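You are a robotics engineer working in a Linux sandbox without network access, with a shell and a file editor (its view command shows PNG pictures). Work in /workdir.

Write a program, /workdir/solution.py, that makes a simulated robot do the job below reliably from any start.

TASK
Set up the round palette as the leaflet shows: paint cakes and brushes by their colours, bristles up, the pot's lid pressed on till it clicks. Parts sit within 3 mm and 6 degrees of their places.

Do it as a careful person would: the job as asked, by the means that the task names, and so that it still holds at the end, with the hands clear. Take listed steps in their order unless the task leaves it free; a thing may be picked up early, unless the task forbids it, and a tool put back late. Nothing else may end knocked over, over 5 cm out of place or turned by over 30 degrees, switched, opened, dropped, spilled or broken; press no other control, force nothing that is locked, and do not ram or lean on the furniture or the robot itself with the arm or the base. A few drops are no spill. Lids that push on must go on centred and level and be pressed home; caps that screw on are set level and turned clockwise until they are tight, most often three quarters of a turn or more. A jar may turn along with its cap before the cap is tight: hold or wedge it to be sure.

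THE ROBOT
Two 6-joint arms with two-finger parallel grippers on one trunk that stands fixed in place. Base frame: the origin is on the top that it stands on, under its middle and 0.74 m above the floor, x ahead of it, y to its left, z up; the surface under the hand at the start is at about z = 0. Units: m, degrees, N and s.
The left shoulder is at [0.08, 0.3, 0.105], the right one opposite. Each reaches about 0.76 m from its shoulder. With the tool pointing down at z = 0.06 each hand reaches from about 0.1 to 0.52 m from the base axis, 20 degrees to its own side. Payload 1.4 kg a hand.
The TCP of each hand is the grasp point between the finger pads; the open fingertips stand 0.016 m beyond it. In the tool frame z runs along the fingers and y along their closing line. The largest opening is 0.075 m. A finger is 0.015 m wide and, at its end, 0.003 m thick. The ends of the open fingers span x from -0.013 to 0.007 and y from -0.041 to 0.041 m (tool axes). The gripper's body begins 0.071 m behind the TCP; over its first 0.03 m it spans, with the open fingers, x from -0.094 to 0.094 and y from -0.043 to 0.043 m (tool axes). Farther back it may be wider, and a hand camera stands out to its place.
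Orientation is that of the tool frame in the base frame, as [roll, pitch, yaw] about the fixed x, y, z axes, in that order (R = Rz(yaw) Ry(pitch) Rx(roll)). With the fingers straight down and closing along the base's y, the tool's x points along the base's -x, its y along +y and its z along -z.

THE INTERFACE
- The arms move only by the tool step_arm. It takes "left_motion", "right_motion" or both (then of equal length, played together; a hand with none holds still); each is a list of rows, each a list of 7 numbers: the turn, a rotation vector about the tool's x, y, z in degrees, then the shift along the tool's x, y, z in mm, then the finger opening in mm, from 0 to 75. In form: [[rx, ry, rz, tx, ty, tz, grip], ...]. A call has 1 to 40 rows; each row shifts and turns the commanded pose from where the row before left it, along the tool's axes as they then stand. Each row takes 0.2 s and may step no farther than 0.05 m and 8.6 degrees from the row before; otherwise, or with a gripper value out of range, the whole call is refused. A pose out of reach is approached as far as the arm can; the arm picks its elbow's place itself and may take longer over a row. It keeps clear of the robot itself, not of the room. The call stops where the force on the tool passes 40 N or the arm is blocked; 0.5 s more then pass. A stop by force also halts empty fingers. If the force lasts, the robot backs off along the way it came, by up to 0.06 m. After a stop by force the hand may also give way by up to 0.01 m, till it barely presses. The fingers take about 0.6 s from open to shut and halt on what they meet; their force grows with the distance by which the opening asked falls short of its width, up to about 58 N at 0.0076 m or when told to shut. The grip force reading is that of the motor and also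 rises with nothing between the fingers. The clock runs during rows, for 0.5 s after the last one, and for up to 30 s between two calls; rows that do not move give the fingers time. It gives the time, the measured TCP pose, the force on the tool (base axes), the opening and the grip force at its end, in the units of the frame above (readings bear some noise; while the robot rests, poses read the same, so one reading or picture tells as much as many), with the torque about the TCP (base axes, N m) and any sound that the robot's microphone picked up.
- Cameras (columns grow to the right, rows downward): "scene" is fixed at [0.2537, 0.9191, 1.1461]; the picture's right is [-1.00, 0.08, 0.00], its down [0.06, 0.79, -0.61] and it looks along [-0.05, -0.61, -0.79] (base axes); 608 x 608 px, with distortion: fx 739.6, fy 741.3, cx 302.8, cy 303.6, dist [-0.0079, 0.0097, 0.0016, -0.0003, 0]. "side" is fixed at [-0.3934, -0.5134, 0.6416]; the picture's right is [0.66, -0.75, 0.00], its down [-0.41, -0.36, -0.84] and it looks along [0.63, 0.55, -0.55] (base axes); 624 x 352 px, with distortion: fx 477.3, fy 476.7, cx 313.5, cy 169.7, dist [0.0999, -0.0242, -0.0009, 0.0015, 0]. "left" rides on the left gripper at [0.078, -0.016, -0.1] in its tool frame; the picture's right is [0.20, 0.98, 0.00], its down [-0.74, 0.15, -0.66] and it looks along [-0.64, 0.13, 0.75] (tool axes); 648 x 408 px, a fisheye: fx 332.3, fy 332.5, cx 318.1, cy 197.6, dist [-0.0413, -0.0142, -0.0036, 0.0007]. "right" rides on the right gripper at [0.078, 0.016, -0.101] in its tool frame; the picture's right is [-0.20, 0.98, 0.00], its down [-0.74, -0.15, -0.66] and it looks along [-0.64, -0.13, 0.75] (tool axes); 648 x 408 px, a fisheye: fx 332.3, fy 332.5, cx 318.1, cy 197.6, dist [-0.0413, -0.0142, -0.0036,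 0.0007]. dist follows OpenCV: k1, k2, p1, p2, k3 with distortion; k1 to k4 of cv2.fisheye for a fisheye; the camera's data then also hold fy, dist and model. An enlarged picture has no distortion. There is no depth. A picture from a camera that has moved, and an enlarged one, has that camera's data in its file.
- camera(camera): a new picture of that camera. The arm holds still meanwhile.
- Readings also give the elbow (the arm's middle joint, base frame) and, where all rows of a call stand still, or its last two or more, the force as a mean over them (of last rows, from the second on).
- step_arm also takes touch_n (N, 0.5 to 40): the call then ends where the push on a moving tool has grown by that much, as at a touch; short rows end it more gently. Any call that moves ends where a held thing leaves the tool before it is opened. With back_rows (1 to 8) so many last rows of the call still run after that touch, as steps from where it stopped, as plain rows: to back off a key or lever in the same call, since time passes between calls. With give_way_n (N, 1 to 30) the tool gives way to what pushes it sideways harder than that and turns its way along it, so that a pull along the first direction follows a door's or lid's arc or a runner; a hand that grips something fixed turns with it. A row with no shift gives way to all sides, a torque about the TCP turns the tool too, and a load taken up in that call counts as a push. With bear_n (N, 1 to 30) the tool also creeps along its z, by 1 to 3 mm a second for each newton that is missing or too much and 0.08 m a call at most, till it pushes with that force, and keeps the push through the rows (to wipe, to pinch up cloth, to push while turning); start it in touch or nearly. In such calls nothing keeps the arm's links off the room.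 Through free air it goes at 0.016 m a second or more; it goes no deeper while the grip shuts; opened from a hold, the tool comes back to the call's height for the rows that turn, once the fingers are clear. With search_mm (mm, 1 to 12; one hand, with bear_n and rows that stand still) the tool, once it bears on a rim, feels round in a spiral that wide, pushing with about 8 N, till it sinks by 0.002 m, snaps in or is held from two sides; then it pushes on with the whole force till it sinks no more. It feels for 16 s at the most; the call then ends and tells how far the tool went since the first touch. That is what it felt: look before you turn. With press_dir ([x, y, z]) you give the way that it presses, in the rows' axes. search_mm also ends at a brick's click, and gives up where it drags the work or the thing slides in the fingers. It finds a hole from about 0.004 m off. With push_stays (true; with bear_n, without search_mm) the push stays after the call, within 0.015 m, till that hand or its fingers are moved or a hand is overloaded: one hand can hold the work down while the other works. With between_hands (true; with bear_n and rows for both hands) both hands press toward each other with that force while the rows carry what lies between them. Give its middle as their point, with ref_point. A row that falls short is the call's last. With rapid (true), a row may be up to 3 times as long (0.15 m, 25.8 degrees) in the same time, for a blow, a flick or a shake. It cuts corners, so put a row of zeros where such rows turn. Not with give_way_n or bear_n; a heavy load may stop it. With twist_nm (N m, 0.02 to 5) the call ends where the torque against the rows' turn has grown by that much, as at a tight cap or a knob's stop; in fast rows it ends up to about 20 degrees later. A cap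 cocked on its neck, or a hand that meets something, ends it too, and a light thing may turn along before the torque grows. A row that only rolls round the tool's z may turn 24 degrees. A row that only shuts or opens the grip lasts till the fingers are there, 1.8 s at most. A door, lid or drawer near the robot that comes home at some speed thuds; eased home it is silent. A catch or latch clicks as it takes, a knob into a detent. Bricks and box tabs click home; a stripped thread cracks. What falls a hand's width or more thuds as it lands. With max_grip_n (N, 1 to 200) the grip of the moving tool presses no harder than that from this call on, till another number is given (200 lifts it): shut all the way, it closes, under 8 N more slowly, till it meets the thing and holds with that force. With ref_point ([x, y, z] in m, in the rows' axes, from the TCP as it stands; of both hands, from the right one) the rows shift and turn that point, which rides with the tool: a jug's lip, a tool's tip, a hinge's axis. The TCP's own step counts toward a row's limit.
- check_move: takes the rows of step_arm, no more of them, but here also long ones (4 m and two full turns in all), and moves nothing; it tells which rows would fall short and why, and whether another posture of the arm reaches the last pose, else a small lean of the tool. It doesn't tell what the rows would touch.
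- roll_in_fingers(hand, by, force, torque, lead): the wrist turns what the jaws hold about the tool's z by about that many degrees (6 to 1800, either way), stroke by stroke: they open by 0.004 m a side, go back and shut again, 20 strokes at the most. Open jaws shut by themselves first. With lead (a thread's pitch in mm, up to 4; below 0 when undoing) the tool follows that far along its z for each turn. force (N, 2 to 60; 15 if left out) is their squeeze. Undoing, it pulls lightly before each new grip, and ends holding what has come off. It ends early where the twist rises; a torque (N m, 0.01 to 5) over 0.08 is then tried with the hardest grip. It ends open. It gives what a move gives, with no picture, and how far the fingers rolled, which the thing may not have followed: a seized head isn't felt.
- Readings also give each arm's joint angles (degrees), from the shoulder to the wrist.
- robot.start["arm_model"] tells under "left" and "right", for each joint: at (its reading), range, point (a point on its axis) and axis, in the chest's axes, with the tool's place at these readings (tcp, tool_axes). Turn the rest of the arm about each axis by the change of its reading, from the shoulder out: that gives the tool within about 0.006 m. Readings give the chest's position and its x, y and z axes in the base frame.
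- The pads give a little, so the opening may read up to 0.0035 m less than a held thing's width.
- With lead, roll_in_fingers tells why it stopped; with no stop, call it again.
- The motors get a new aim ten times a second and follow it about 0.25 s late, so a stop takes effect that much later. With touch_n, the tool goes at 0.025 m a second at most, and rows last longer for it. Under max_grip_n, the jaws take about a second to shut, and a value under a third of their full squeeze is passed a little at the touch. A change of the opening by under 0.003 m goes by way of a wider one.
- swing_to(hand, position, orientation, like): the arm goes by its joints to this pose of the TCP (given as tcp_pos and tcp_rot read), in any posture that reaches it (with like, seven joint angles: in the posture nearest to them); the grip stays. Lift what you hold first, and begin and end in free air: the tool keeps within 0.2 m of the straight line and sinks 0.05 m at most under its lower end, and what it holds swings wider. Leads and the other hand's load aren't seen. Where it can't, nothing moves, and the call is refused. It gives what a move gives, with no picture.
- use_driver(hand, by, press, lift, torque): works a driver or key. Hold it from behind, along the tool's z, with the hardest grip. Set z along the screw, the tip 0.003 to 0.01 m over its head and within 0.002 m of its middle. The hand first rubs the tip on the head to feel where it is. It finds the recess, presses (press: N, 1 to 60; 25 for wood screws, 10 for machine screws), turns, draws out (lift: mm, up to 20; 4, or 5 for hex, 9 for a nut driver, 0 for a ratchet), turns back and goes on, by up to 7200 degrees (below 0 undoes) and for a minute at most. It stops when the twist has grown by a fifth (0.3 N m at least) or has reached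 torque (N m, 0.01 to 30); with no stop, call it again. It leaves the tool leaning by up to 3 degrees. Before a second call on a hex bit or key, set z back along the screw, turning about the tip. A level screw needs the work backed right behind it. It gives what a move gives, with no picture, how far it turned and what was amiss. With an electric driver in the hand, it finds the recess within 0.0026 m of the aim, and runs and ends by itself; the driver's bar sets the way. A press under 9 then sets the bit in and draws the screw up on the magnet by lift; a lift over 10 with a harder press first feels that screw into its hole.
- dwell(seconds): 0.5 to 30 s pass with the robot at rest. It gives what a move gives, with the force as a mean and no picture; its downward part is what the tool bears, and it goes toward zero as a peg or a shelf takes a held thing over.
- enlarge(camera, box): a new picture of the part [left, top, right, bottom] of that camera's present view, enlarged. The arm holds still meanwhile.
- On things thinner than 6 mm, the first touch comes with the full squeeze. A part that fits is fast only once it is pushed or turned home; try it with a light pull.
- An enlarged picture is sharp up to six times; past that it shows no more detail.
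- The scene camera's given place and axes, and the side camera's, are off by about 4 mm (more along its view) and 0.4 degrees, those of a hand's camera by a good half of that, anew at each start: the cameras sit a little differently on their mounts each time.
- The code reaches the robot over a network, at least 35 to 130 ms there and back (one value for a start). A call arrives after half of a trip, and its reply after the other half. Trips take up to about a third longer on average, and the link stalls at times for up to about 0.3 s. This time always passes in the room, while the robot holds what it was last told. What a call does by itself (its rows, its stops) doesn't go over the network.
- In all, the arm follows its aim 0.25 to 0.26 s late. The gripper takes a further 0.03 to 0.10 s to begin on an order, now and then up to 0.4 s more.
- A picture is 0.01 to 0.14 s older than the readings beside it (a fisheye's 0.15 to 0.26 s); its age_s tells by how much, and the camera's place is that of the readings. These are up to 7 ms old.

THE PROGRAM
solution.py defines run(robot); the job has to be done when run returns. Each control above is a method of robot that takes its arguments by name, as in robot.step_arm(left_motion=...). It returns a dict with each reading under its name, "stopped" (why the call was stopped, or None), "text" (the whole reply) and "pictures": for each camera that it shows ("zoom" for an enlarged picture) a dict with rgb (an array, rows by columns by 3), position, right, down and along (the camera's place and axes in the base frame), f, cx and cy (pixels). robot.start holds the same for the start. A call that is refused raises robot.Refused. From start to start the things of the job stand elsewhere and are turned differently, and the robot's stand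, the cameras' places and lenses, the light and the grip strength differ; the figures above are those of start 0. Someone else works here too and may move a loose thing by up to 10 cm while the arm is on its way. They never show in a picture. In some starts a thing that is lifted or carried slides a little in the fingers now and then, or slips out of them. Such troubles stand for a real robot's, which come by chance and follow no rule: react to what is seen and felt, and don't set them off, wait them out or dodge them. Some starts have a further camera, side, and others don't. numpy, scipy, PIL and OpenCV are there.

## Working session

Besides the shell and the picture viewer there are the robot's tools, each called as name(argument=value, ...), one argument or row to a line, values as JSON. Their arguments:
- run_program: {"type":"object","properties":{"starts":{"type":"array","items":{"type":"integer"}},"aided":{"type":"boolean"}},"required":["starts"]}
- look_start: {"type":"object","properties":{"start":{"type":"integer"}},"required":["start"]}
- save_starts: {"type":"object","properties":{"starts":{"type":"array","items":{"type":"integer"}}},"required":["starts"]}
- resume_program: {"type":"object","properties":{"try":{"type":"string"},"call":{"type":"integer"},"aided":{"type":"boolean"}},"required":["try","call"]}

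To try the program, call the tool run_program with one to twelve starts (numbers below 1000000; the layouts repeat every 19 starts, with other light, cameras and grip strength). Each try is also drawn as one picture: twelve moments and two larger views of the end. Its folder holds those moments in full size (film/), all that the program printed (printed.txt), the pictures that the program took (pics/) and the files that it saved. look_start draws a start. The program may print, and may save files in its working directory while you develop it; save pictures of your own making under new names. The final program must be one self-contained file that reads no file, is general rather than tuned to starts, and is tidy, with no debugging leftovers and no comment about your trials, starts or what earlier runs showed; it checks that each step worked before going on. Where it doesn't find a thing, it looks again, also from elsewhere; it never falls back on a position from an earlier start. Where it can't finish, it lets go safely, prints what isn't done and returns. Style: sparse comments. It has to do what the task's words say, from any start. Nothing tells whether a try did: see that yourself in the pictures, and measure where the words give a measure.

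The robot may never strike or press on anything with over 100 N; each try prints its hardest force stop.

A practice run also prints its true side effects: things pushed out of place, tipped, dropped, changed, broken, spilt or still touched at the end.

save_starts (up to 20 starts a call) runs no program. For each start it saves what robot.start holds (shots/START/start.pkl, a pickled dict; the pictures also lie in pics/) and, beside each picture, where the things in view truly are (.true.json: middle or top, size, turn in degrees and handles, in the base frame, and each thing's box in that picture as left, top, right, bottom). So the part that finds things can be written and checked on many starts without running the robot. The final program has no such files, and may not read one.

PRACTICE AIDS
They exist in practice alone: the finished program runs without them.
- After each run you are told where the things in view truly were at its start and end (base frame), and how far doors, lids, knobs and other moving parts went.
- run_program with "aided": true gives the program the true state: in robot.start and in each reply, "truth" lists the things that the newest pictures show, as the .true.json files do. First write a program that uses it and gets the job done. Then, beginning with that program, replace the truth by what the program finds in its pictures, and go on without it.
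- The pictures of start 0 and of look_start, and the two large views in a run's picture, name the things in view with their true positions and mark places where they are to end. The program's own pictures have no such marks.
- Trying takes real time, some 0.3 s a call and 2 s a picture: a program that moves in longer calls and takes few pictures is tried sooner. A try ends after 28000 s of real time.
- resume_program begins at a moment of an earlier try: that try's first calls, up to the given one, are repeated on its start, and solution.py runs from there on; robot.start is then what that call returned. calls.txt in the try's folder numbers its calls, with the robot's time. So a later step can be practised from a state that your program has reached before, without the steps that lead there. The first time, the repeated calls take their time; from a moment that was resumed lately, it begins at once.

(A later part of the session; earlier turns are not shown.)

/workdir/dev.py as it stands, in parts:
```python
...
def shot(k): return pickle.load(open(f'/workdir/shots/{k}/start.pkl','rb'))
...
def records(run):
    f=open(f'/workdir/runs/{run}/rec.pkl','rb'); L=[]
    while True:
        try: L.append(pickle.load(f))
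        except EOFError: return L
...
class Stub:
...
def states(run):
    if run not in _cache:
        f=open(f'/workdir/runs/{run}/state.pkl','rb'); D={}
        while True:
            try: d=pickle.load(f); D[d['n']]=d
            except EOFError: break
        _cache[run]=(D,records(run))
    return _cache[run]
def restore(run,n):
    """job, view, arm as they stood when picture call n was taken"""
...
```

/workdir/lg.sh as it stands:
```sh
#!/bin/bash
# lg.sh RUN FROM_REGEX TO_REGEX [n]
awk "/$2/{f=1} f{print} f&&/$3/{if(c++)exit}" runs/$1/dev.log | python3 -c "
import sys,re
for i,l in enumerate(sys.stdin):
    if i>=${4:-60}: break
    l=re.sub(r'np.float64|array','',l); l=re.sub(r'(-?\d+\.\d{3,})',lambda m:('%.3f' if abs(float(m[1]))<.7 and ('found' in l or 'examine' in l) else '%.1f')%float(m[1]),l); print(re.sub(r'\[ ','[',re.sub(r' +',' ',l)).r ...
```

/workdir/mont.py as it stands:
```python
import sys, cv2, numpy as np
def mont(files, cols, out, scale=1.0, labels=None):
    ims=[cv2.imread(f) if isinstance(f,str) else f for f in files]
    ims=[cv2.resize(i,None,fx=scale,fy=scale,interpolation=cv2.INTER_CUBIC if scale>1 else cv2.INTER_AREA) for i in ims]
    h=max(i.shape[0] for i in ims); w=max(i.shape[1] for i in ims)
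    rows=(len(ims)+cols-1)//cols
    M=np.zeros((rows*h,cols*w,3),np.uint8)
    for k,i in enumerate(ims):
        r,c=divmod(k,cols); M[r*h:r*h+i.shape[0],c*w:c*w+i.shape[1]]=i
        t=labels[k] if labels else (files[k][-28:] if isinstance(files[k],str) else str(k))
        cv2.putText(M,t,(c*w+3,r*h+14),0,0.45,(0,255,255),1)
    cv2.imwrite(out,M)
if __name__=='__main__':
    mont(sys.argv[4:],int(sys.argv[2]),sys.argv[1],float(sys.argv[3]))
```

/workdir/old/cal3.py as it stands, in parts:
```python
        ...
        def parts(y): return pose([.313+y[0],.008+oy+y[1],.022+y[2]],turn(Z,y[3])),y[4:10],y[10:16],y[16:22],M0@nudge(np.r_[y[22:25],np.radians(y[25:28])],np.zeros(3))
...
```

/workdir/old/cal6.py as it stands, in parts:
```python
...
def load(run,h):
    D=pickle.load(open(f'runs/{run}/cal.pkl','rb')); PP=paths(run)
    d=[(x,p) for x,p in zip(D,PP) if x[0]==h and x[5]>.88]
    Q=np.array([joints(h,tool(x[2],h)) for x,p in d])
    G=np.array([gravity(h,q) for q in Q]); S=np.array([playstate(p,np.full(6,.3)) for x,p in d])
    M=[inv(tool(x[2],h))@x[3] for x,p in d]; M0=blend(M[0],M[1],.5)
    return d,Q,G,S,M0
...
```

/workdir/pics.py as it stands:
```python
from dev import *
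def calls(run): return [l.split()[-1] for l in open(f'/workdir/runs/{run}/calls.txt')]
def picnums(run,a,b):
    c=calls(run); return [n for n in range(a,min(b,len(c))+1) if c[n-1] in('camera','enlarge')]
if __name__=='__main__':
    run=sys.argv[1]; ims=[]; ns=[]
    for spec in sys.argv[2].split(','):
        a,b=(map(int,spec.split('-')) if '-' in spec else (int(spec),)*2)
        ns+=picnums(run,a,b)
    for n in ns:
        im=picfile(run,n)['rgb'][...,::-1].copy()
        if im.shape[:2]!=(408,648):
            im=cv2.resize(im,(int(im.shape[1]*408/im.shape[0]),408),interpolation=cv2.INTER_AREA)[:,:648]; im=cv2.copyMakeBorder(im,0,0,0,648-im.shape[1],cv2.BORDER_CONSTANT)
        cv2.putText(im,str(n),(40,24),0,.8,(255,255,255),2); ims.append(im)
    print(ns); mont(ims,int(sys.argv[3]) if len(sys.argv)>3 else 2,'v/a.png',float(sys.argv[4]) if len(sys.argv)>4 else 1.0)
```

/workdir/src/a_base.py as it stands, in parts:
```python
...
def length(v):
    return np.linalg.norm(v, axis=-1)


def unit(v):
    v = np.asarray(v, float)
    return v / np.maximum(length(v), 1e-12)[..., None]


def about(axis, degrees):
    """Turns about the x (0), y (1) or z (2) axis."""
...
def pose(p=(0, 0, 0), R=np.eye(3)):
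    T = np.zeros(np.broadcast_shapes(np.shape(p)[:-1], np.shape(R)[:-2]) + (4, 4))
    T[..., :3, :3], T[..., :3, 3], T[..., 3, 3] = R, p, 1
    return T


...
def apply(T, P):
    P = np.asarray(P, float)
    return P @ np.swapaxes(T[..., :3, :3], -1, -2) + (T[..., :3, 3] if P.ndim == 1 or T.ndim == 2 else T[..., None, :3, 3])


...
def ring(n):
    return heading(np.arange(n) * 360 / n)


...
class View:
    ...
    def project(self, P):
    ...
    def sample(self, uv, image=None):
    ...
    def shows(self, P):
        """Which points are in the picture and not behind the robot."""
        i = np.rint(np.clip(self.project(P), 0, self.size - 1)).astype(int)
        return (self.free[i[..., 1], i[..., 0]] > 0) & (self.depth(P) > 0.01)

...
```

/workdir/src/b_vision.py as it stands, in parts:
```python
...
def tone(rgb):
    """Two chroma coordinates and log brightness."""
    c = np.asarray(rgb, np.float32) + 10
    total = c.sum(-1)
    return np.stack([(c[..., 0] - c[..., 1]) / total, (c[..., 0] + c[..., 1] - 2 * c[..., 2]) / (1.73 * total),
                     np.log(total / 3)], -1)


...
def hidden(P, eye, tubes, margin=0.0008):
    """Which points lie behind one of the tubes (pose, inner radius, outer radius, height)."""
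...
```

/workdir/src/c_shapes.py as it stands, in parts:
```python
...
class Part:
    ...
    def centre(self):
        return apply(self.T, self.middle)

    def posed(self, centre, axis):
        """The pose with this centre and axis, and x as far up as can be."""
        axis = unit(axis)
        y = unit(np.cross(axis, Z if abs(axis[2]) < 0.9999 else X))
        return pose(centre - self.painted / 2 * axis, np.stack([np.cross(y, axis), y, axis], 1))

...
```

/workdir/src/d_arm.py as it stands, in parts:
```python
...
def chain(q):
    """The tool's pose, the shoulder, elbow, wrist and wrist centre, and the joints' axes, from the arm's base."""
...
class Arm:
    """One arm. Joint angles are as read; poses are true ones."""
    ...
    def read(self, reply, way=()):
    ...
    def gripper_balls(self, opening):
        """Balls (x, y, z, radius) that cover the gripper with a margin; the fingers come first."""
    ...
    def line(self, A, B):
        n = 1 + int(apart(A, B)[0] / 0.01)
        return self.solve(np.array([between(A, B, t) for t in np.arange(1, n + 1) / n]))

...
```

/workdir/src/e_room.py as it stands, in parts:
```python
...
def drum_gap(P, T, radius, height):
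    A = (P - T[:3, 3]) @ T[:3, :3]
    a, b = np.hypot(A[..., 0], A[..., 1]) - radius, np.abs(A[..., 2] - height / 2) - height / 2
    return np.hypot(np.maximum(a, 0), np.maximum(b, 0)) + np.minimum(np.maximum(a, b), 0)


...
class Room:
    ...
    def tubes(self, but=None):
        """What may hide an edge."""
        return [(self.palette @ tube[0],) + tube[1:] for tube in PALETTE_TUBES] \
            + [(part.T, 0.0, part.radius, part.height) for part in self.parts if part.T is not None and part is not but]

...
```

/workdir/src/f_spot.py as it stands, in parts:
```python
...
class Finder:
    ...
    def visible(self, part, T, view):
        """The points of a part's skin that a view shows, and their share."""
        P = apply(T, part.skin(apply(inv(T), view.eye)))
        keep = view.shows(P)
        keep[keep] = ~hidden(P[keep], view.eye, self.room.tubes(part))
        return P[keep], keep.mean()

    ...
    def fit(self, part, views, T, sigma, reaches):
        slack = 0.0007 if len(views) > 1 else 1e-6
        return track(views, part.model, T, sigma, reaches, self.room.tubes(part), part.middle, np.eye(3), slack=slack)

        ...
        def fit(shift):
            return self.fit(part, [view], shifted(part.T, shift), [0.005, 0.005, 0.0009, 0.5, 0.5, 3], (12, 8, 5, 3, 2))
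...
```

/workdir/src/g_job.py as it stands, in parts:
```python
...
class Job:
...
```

View /workdir/v/a.png

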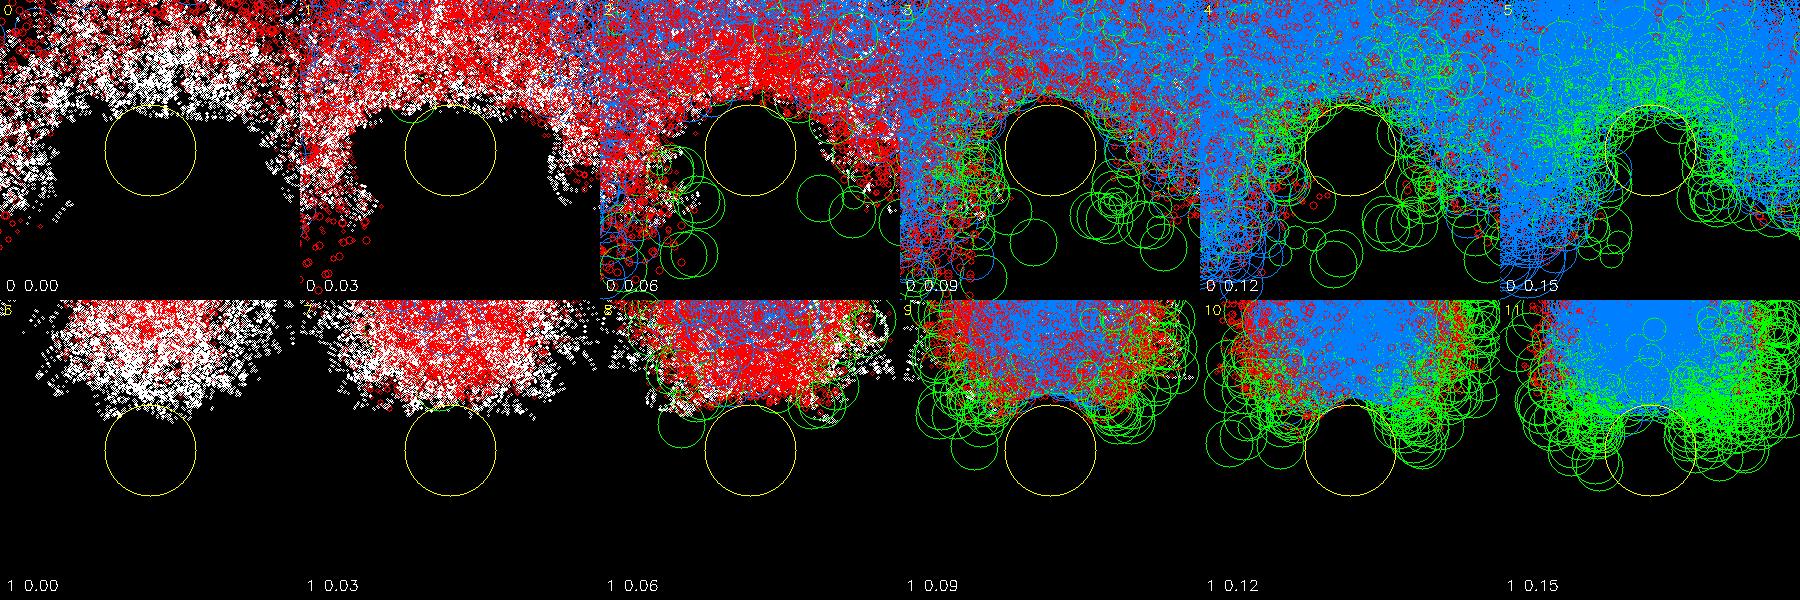

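```bash
cd /workdir && cat > t10.py <<'EOF'
from dev import *
import re
S=[s for s in pickle.load(open('bound.pkl','rb')) if s[3]]
job=Job(Stub(shot(0))); arm=job.arms[1]
B=[arm.gripper_balls(s[2])[0] for s in S]; nf=arm.gripper_balls(.04)[1]
P=np.array([apply(s[0],b[:,:3])+.105*Z for s,b in zip(S,B)]); rad=B[0][:,3]; q=np.array([s[1] for s in S])
grp=np.where(np.arange(len(rad))<nf,np.where(B[0][:,2]>-.02,0,1),np.where(B[0][:,0]>.02,3,2))
Pr=np.einsum('nij,njk->nik',P,about(2,q[:,0]))
N=ring(24)
def gaps(x):
    a,b,h0,r,h1,cx,cr,ct=x[:8]*1e-3; m=x[8:12]*1e-3
    # hull of box (a,b,h0) and disc r at h1
    sup0=a*abs(N[:,0])+b*abs(N[:,1]); slope=(sup0-r)/(h1-h0); slope=slope.clip(0)
    u=P@N.T; z=P[...,2:]
    g=np.maximum(np.maximum((u-sup0+slope*(z-h0))/np.hypot(1,slope),u-np.maximum(sup0,r)).max(-1),z[...,0]-h1)
    g2=drum_gap(Pr,pose([cx,0,0.06]),cr,ct-.06)
    return g-rad-m[grp],g2-rad-m[grp]
def f(x): 
    g,g2=gaps(x); return np.r_[np.minimum(g,g2).min(1)*1e3,x[8:]*.3]
best=None
for x0 in([40,103,20,40,80,10,45,140,0,0,0,0],[38,100,30,40,100,0,50,130,0,0,0,0],[38,100,15,35,70,20,40,150,0,0,0,0]):
    r=least_squares(f,np.array(x0,float),loss='soft_l1',f_scale=2,diff_step=None,x_scale=5); print(r.x.round(1),r.cost,np.percentile(f(r.x)[:-4],[0,5,25,50,75,95,100]).round(1))
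    if best is None or r.cost<best.cost: best=r
g,g2=gaps(best.x); e=f(best.x)[:-4]
for k in np.argsort(-abs(e))[:25]:
    G=np.minimum(g,g2)[k]; i=G.argmin(); print('%.0f'%e[k],q[k].round(),(B[k][i]*1e3).round(),(P[k,i]*1e3).round(),'tent' if g[k].min()<g2[k].min() else 'col')
for run in sorted(r for r in os.listdir('runs') if r.startswith('012')):
    D,_=states(run); d=D[max(D)]; print(run,[(a['state'][0,:3]*1e3).round() for a in d['arms']])
EOF
python3 t10.py
```

```text
[  4.3  75.   23.3  56.   24.4  20.9   1.1 137.2  37.1  34.7  34.5  35.4] 3549.7730644464827 [-20.5 -10.7  -4.1   0.2   3.5   9.   30.5]
[  -12.8    61.   6216.3 -2082.     -1.3    20.3   -18.8   126.8    56.7    55.8    55.2    56.1] 3452.8576231150764 [-22.9 -10.   -3.6   0.1   3.7   8.5  31.4]
[ 34.6 106.2 166.4  40.7  55.2  24.1  35.3 155.4   0.4  -1.1  -3.9  -1.9] 3735.974559944787 [-16.9 -10.8  -3.8   0.    4.1   9.8  24.7]
31 [-95.   9. 124.  74. -25. -45.] [ 6. 27. -7.  1.] [  41. -133.   68.] tent
-23 [101.  22. 126.  72.   5.  36.] [  4. -35.  16.   0.] [-2. 92. 16.] tent
22 [ 30.   3. 131.  77.  12.   4.] [ 4. 34. 16.  0.] [68. 39. 41.] col
-17 [ 27. -27. 156.  34.  39.  35.] [  86.  -18. -109.   24.] [51. 38. 50.] col
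-16 [ 97. -15. 147.  58.  24. -42.] [-46.  55. -34.   3.] [  3. 101.  38.] tent
-15 [-16.   1. 139.  73.  17.  51.] [  4. -39.  16.   0.] [ 28. -52.  40.] tent
15 [ -51.  -21.  138.   76.   -9. -100.] [ 6. 17. -7.  1.] [  48. -102.   61.] tent
-15 [  5.  -7. 146.  68.  -2.  73.] [  4. -36.  16.   0.] [29. 44. 16.] tent
15 [ 31.   2. 144.  67.   5. -56.] [ -6.  33. -86.  22.] [88. 29. 98.] col
-14 [123.  -7. 144.  60.  21. -59.] [-20.  50. -20.   2.] [-8. 98. 42.] tent
-14 [-48.  10. 136.  69.   4.  42.] [ -7. -37.  16.   0.] [ 30. -56.  17.] tent
-14 [-10. -23. 155.  27.  36.  12.] [  86.  -18. -109.   24.] [ 55. -36.  63.] col
-14 [  2. -29. 139.  79.  -4.  63.] [-12. -59. -52.   4.] [ 45.  11. 134.] col
14 [-30.  13. 138.  66. -14.  22.] [  86.  -18. -109.   24.] [ 86.   1. 158.] col
14 [-26. -11. 143.  71. -20. -79.] [  8.  36. -50.   4.] [ 66. -35.  80.] col
13 [106. -20. 142.  72.  41.   5.] [  86.  -18. -109.   24.] [ 37.  26. 196.] col
-12 [-74.   5. 129.  73.  12. -38.] [-1. 39. 16.  0.] [  -7. -101.   41.] tent
-12 [-56.  17. 134.  73.  -6.  28.] [ -7. -39.  16.   0.] [ 32. -42.  24.] tent
12 [-20.  16. 133.  70.   3.  17.] [  86.  -18. -109.   24.] [ 87. -13. 157.] col
12 [-76.  15. 127.  78.  -9.  25.] [  6. -20.  -7.   1.] [ 52. -89.  61.] tent
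-12 [ 57.  13. 133.  66.  -6.  35.] [  4. -36.  16.   0.] [29. 78.  8.] tent
-12 [ -9. -48. 144.  56.   5. -11.] [  86.  -18. -109.   24.] [ 17. -50. 144.] col
-12 [-28.  -7. 145.  68.  10.  72.] [  7. -54. -36.   3.] [ 46. -14.  67.] col
-12 [ 11.   1. 143.  72.  -8. -82.] [-20.  46. -20.   2.] [46. 11. 57.] col
-12 [ 93.  14. 132.  73.   7. -75.] [-28.  41.  -7.   1.] [19. 95. 39.] tent
012_start19 [array([35., -9., -5.]), array([ 13., -11.,  -1.])]
012_start20 [array([11.,  0., -3.]), array([ 2., -1., -1.])]
012_start21 [array([ 6., -1., -3.]), array([15., -0., -4.])]
012_start22 [array([-3., -0., -1.]), array([-0., -0.,  0.])]
012_start23 [array([-17.,  -2.,   0.]), array([ 2., -3., -3.])]
012_start24 [array([-7.,  5., -2.]), array([-9., 11., -1.])]
012_start25 [array([-7.,  3., -1.]), array([10.,  6., -4.])]
012_start26 [array([ 6.,  1., -3.]), array([-1.,  5., -2.])]
012_start27 [array([-7., -3., -1.]), array([-43.,   5.,   6.])]
012_start28 [array([-8.,  6., -0.]), array([-6.,  8., -2.])]
012_start29 [array([-20.,  -6.,   1.]), array([-2., -4., -2.])]
012_start30 [array([ 2.,  8., -2.]), array([ 6.,  8., -3.])]
```

```bash
cd /workdir && cat > t10.py <<'EOF'
from dev import *
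import re
S=[s for s in pickle.load(open('bound.pkl','rb')) if s[3]]
n0=len(S)
for run in sorted(r for r in os.listdir('runs') if r.startswith('012')):
    for n,(nm,k,r) in enumerate(records(run)):
        if isinstance(r,dict) and nm=='step_arm' and "robot's body" in r['text']:
            h='left' if 'left_motion' in k else 'right'; a=Arm(Stub(shot(0)),h); a.read(r)
            if np.abs(a.q-S[-1][1]).max()>3: S.append((chain(a.q)[0],a.q,k[h+'_motion'][-1][6]/1000,1,run))
job=Job(Stub(shot(0))); arm=job.arms[1]
B=[arm.gripper_balls(s[2])[0] for s in S]; nf=arm.gripper_balls(.04)[1]
P=np.array([apply(s[0],b[:,:3])+.105*Z for s,b in zip(S,B)]); rad=B[0][:,3]; q=np.array([s[1] for s in S])
grp=np.where(np.arange(len(rad))<nf,np.where(B[0][:,2]>-.02,0,1),np.where(B[0][:,0]>.02,3,2))
Pr=np.einsum('nij,njk->nik',P,about(2,q[:,0]))
def gaps(x):
    L,zt,R,cx,cr,cz=x[:6]*1e-3; m=x[6:10]*1e-3
    w=(L*(1-P[...,2]/zt)).clip(0)
    g=np.maximum(np.hypot(P[...,0],(np.abs(P[...,1])-w).clip(0))-R,P[...,2]-.12)
    g2=length(Pr-[cx,0,cz])-cr
    return g-rad-m[grp],g2-rad-m[grp]
def f(x): 
    g,g2=gaps(x); return np.r_[np.minimum(g,g2).min(1)[:n0]*1e3,x[6:]*1.]
for x0 in([80,100,40,20,45,105,0,0,0,0],[80,130,45,20,45,125,0,0,0,0]):
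    r=least_squares(f,np.array(x0,float),loss='soft_l1',f_scale=3,diff_step=None,x_scale=5); print(r.x.round(1),r.cost,np.percentile(f(r.x)[:-4],[0,5,25,50,75,95,100]).round(1))
    g,g2=gaps(r.x); print((np.minimum(g,g2).min(1)[n0:]*1e3).round(), (g2.min(1)<g.min(1)).mean())
EOF
python3 t10.py
```

```text
[ 94.4 151.3  -5.3  19.7   0.2 110.   47.6  41.6  41.   40.9] 6943.044323423787 [-35.2 -14.2  -4.4   0.1   4.5  12.6  24.9]
[ -3.   2.   0.   0.   2.  22. -15.  -1.   1.   1.   3.   0.   3.   1.  13.] 0.43622920517560076
[ 90.9 180.   31.2  10.8  49.9 118.   11.1  -0.   -0.5  -3.9] 6854.221257968656 [-33.5 -13.8  -4.9  -0.1   4.6  12.8  26.6]
[ -2.  -2.   2.  -4.  -0.  20. -14.  -4.  -2.   1.   1.  -1.   1.   4.  14.] 0.5157116451016636
```

```bash
cd /workdir && ./lg.sh 012_start23 '===== lid' 'zzzz' 75 | cut -c1-170; grep -n "brush" runs/012_start23/dev.log | head -5 | cut -c1-200
```

```text
===== lid call 506 cost 41 ('right', True, 0.07, ([5., 33., 84., 49., 2., 7.]), ([36., 15., 94., 56., -1., -2.]))
 confirm lid 0.96 colour 0.4 [0.4 0.0 1.0] 0.4
 confirm lid 0.89 colour 0.5 [0.2 -0.3 0.2] 0.1
 lower 6.3 [1.1 -0.2 6.3] [-0.5 -0.3 0.2]
 lower -0.0 [-0.8 -0.7 -0.4] [0.7 -0.7 0.5]
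 gripped 0.1 [0.3 -1.0 -0.6] [0.4 0. 0.7]
 held 0.97 [-0.3 -0.2 0.1 0.1 -0.1 -0.0 ] 0.1
 check palette 0.95 106 [-0.1 -0.1 -0.1]
 held 0.85 [0.2 -0.1 0.0 0.1 -0.1 -0.0] 0.1
 palette 0.93 75 [1.3 -0.5 -0.1 0.1 0.0 0.1 ]
 off [-2.6 -1.4 23.2] call 519
 held 0.87 [0.2 0.2 0.1 -0.0 -0.1 0.0] 0.1
 palette 0.91 70 [0.6 0.4 -0.3 0.1 0.1 0.1]
 off [0.7 -0.3 13.0] call 521
 lower 4.0 [0.5 1.6 5.4] [-0.3 -0.5 4.5]
 lower -0.7 [1.0 0.8 0.17 ] [0.5 -0.5 5.8]
 palette 0.95 69 [0.7 0.3 -0.1 0.1 0.0 0.1]
 seated lid 0.93 48 [-0.1 0.4 1.0 ] tilt 1.0 colour 0.5 call 526
 confirm lid 0.88 colour 0.8 [1.3 -0.8 0.8] 0.1
 press [0.7 0.1 3.1] [0.5 1. 0.9]
 press [0.1 -0.3 0.4] [-0.8 0.3 0.4]
 press [-0.3 -0.5 -1.1] [1.7 1.3 4.9]
 press [0.2 -0.9 -1.5] [0.2 2.7 7.3]
 press [0.3 -1.1 -1.9] [-0.4 1.3 9.9]
TEXT call 536 ["right joints allow a turn about the tool's z of: [230.0, -10.0]", 'heard: snap'] None
 press [0.1 -1.2 -3.0] [-1. 1.2 12.7] snap
 press [0.0 -1.5 -3.4] [-1.9 3.1 15.7] snap
SETBACK lid out of reach call 537
 palette 0.58 105 [0.4 0.3 -0.4 -0.1 0.1 0.1]
 seated pink cake 0.83 20 [0.2 0.5 0.0] tilt 0.4 colour 0.3 call 539
 seated orange cake 0.85 33 [0.5 -0.1 0.1] tilt 0.6 colour 0.2 call 539
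 seated yellow cake 0.34 12 [0.7 0.4 0.1] tilt 0.1 colour 4.3 call 539
 seated teal cake 0.13 4 [-0.4 -0.1 -0.0] tilt 0.0 colour 4.3 call 539
 seated blue cake 0.95 34 [-0.1 -0.1 -0.0] tilt 0.1 colour 0.2 call 539
 seated purple cake 0.96 35 [-0.4 0.0 -0.0] tilt 0.2 colour 0.3 call 539
 seated white cake 0.00 0 [-0.0 -0.1 -0.0] tilt 0.0 colour 2.8 call 539
 seated dish 0.02 1 [-1.1 2.3 0.1] tilt 0.1 colour 3.6 call 539
 seated lid 0.96 52 [0.0 -0.4 0.1] tilt 0.8 colour 0.5 call 539
 palette 0.96 192 [0.7 -0.1 0.3 -0.0 -0.1 0.0]
 seated red cake 0.62 31 [0.9 0.4 0.1 ] tilt 0.5 colour 0.2 call 541
 seated yellow cake 0.80 33 [0.6 0.4 -0.0] tilt 0.5 colour 0.5 call 541
 seated white cake 0.85 34 [0.4 0.6 -0.1] tilt 0.1 colour 0.3 call 541
 seated grey cake 0.77 30 [0.3 0.3 0.1] tilt 0.4 colour 0.2 call 541
 seated black cake 0.90 33 [0.4 0.1 0.0] tilt 0.5 colour 0.8 call 541
 seated brown cake 0.89 35 [-0.6 0.5 0.1] tilt 0.2 colour 0.2 call 541
 seated dish 0.86 67 [0.3 0.4 -0.3] tilt 0.6 colour 0.7 call 541
 palette 0.97 186 [0.4 -0.0 0.5 -0.0 -0.1 -0.0]
 seated green cake 0.57 32 [-0.0 1.7 0.1] tilt 0.2 colour 2.0 call 543
 seated teal cake 0.83 43 [-0.6 -0.7 0.1] tilt 1.0 colour 0.3 call 543
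===== blue brush call 543 cost 66 ('right', True, 0.0, ([-25., 27., 99., 74., 9., -22.]), ([2., -6., 146., -5., -61., -34.]))
 confirm blue brush 0.68 colour 0.6 [-1.7 -3.6 0.4] 0.2
 confirm blue brush 0.64 colour 0.5 [-0.4 -0.2 0.3] 0.1
 lower 6.1 [-0.1 -0.4 5.1] [-0.9 0.1 0.2]
 lower -0.0 [-0.3 -0.5 0.6] [-0.5 0.3 0.6]
 gripped 0.0 [-1.0 0.3 0.1] [0. -0.4 0.2]
 held 0.93 [0.9 -0.4 -7.4 -0.0 0.5 0.1] 0.0
 check palette 0.94 217 [0.1 0.0 0.0]
SETBACK blue brush it cannot be set in as it is held call 554
 lower 16.9 [0.1 0.1 18.5 ] [-0.1 0.7 0.8]
 lower 9.5 [-0.4 0.2 9.7] [-0.2 0. 0.1]
 lower -0.0 [-1.7 0.8 2.0] [0.1 0.8 3.6]
found blue brush (([0.259, -0.454 , 0.028]), 'tilt 86') ['0.87'] 1
SETBACK blue brush out of reach call 561
SETBACK blue brush out of reach call 561
SETBACK blue brush out of reach call 561
SETBACK blue brush out of reach call 561
SETBACK blue brush out of reach call 561
SETBACK blue brush out of reach call 561
SETBACK yellow brush out of reach call 561
SETBACK yellow brush out of reach call 561
SETBACK yellow brush out of reach call 561
SETBACK yellow brush out of reach call 561
SETBACK yellow brush out of reach call 561
SETBACK yellow brush out of reach call 561
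SETBACK yellow brush out of reach call 561
2:found blue brush (array([ 0.2611, -0.4501,  0.0181]), 'tilt 90') ['0.55'] 11
3:found yellow brush (array([ 0.2626, -0.4993,  0.0279]), 'tilt 90') ['0.77', '0.17', '0.09'] 11
4:found red brush (array([ 0.2632, -0.4063,  0.0281]), 'tilt 90') ['0.55', '0.08', '-0.06'] 11
484:===== blue brush call 543 cost 66 ('right', True, 0.026, array([-25.,  27.,  99.,  74.,   9., -22.]), array([  2.,  -6., 146.,  -5., -61., -34.]))
485:  confirm blue brush 0.68 colour 0.6 [-1.6682 -3.6288  0.3803] 0.2
```

```bash
cd /workdir && python3 pics.py 012_start23 544-562 2 1.0
```

```text
[545, 547, 553, 554, 561]
```

View /workdir/v/a.png

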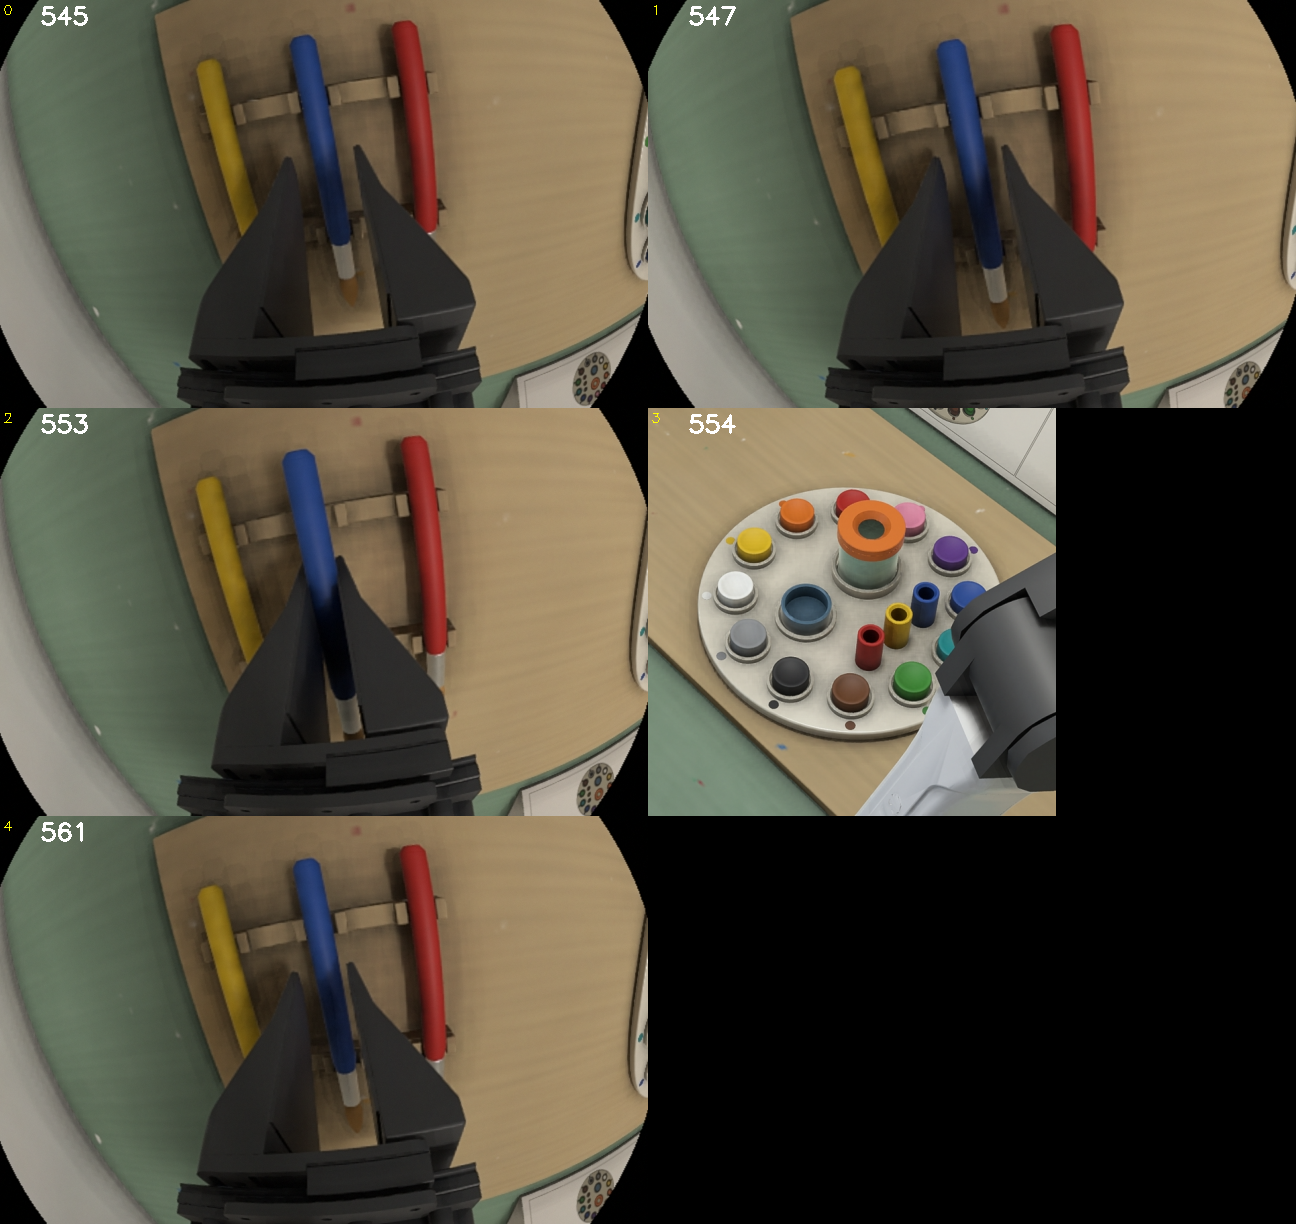

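```bash
cd /workdir && cat > t11.py <<'EOF'
from dev import *
dbg=lambda *a:None
out=[]
for run in sorted(r for r in os.listdir('runs') if r.startswith('012')):
    D,L=states(run)
    ns=[n for n in D if D[n]['kind'] in('left','right') and any(p['T'] is not None for p in D[n]['parts'][-3:])]
    pts=[]
    for n in ns:
        d=D[n]
        if any(a['held'] and 'brush' in a['held'] for a in d['arms']): continue
        if not any(p['T'] is not None and length(p['T'][:3,3]-d['T'][:3,3])<.3 for p in d['parts'][-3:]): continue
        pts.append(n)
    for n in pts[::max(1,len(pts)//14)]:
        job,v,arm=restore(run,n)
        for p in job.parts[-3:]:
            if p.T is None: continue
            T=p.T
            if not p.placed:
                ax=T[:3,2]*np.sign(T[0,2]); T=p.posed(np.r_[p.centre[:2],.028],unit(ax*[1,1,0]))
            if job.finder.visible(p,T,v)[1]<.7: continue
            f=job.finder.fit(p,[v],T,[.005,.005,.001,.5,.5,3],(12,8,5,3,2))
            if f.share<.6: continue
            row=[]
            for U in (f.T,p.posed(apply(f.T,p.middle),-f.T[:3,2])):
                for zs in (np.linspace(.108,.122,6),np.linspace(.131,.139,4)):
                    P=apply(U,np.outer(zs,Z)); ok=v.shows(P)&~hidden(P,v.eye,job.room.tubes(p))
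                    row.append(np.median(v.sample(v.project(P[ok])),0) if ok.mean()>.6 else np.full(3,np.nan))
            out.append((run,n,p.name,p.placed,np.array(row),length(v.eye-p.centre)))
pickle.dump(out,open('tips.pkl','wb'))
A=np.array([o[4] for o in out]); pl=np.array([o[3] for o in out]); print(len(A),pl.sum())
for m in (~pl,pl):
  for k,nm in enumerate(('ferrule','hair','anti f','anti h')):
    t=tone(A[m,k]); print(nm,np.nanmedian(A[m,k],0),np.nanpercentile(t,[2,10,50,90,98],axis=0).T.round(3).tolist())
EOF
time python3 t11.py
```

```text
172 25
ferrule [136.057 125.959 112.322] [[-0.009, 0.005, 0.016, 0.026, 0.182], [-0.028, 0.021, 0.049, 0.074, 0.139], [4.56, 4.695, 4.894, 5.258, 5.535]]
hair [134.961 106.354  64.066] [[0.031, 0.034, 0.111, 0.121, 0.125], [0.074, 0.084, 0.22, 0.233, 0.241], [4.346, 4.395, 4.737, 4.883, 4.923]]
anti f [135.446 116.417  83.985] [[-0.043, 0.049, 0.056, 0.061, 0.068], [0.042, 0.12, 0.13, 0.136, 0.141], [3.923, 4.539, 4.79, 4.969, 5.051]]
anti h [110.978 115.318  91.97 ] [[-0.05, -0.047, 0.046, 0.058, 0.061], [0.035, 0.039, 0.116, 0.134, 0.138], [4.437, 4.544, 4.749, 4.971, 4.996]]
ferrule [117.995 105.221  86.78 ] [[-0.001, 0.008, 0.05, 0.091, 0.12], [0.05, 0.071, 0.096, 0.171, 0.225], [4.393, 4.477, 4.73, 4.843, 4.876]]
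hair [116.089  80.678  42.281] [[0.103, 0.115, 0.127, 0.132, 0.133], [0.218, 0.224, 0.241, 0.248, 0.249], [4.313, 4.337, 4.491, 4.614, 4.627]]
anti f [nan nan nan] [[nan, nan, nan, nan, nan], [nan, nan, nan, nan, nan], [nan, nan, nan, nan, nan]]
anti h [128.847 122.816 110.8  ] [[0.015, 0.015, 0.016, 0.036, 0.037], [0.043, 0.044, 0.046, 0.085, 0.099], [4.384, 4.429, 4.868, 5.08, 5.097]]/workdir/t11.py:33: RuntimeWarning: All-NaN slice encountered
  t=tone(A[m,k]); print(nm,np.nanmedian(A[m,k],0),np.nanpercentile(t,[2,10,50,90,98],axis=0).T.round(3).tolist())
numpy/lib/_nanfunctions_impl.py:1617: RuntimeWarning: All-NaN slice encountered
  return fnb._ureduce(a,

real	0m18.881s
user	0m18.432s
sys	0m0.445s
```

```bash
cd /workdir && cat > t12.py <<'EOF'
from dev import *
dbg=lambda *a:None
out=pickle.load(open('tips.pkl','rb'))
sel=[o for o in out if not o[3] and (tone(o[4][1])[1]<.17 or tone(o[4][0])[1]>.09)]
print(len(sel))
sel=sel[::max(1,len(sel)//12)][:12]+[o for o in out if not o[3] and o[5]<.15][::9][:4]
ims=[]
for run,n,name,pl,row,dist in sel:
    job,v,arm=restore(run,n); p=job.by[name]; T=p.T
    ax=T[:3,2]*np.sign(T[0,2]); T=p.posed(np.r_[p.centre[:2],.028],unit(ax*[1,1,0]))
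    T=job.finder.fit(p,[v],T,[.005,.005,.001,.5,.5,3],(12,8,5,3,2)).T
    side=unit(np.cross(T[:3,2],v.eye-p.centre))
    P=apply(T,np.outer(np.arange(-.03,.17,.00025),Z))[None]+np.arange(-.012,.012,.00025)[:,None,None]*side
    im=v.sample(v.project(P)).clip(0,255).astype(np.uint8)[...,::-1].copy()
    for z in (0,.103,.11,.12,.13,.14,.15): cv2.line(im,(int((z+.03)*4000),0),(int((z+.03)*4000),10),(255,255,255))
    cv2.putText(im,'%s %d %.2f'%(run[-2:],n,dist),(30,90),0,.5,(255,255,255)); ims.append(im)
mont(ims,2,'v/a.png',1.0)
EOF
python3 t12.py
```

```text
10
```

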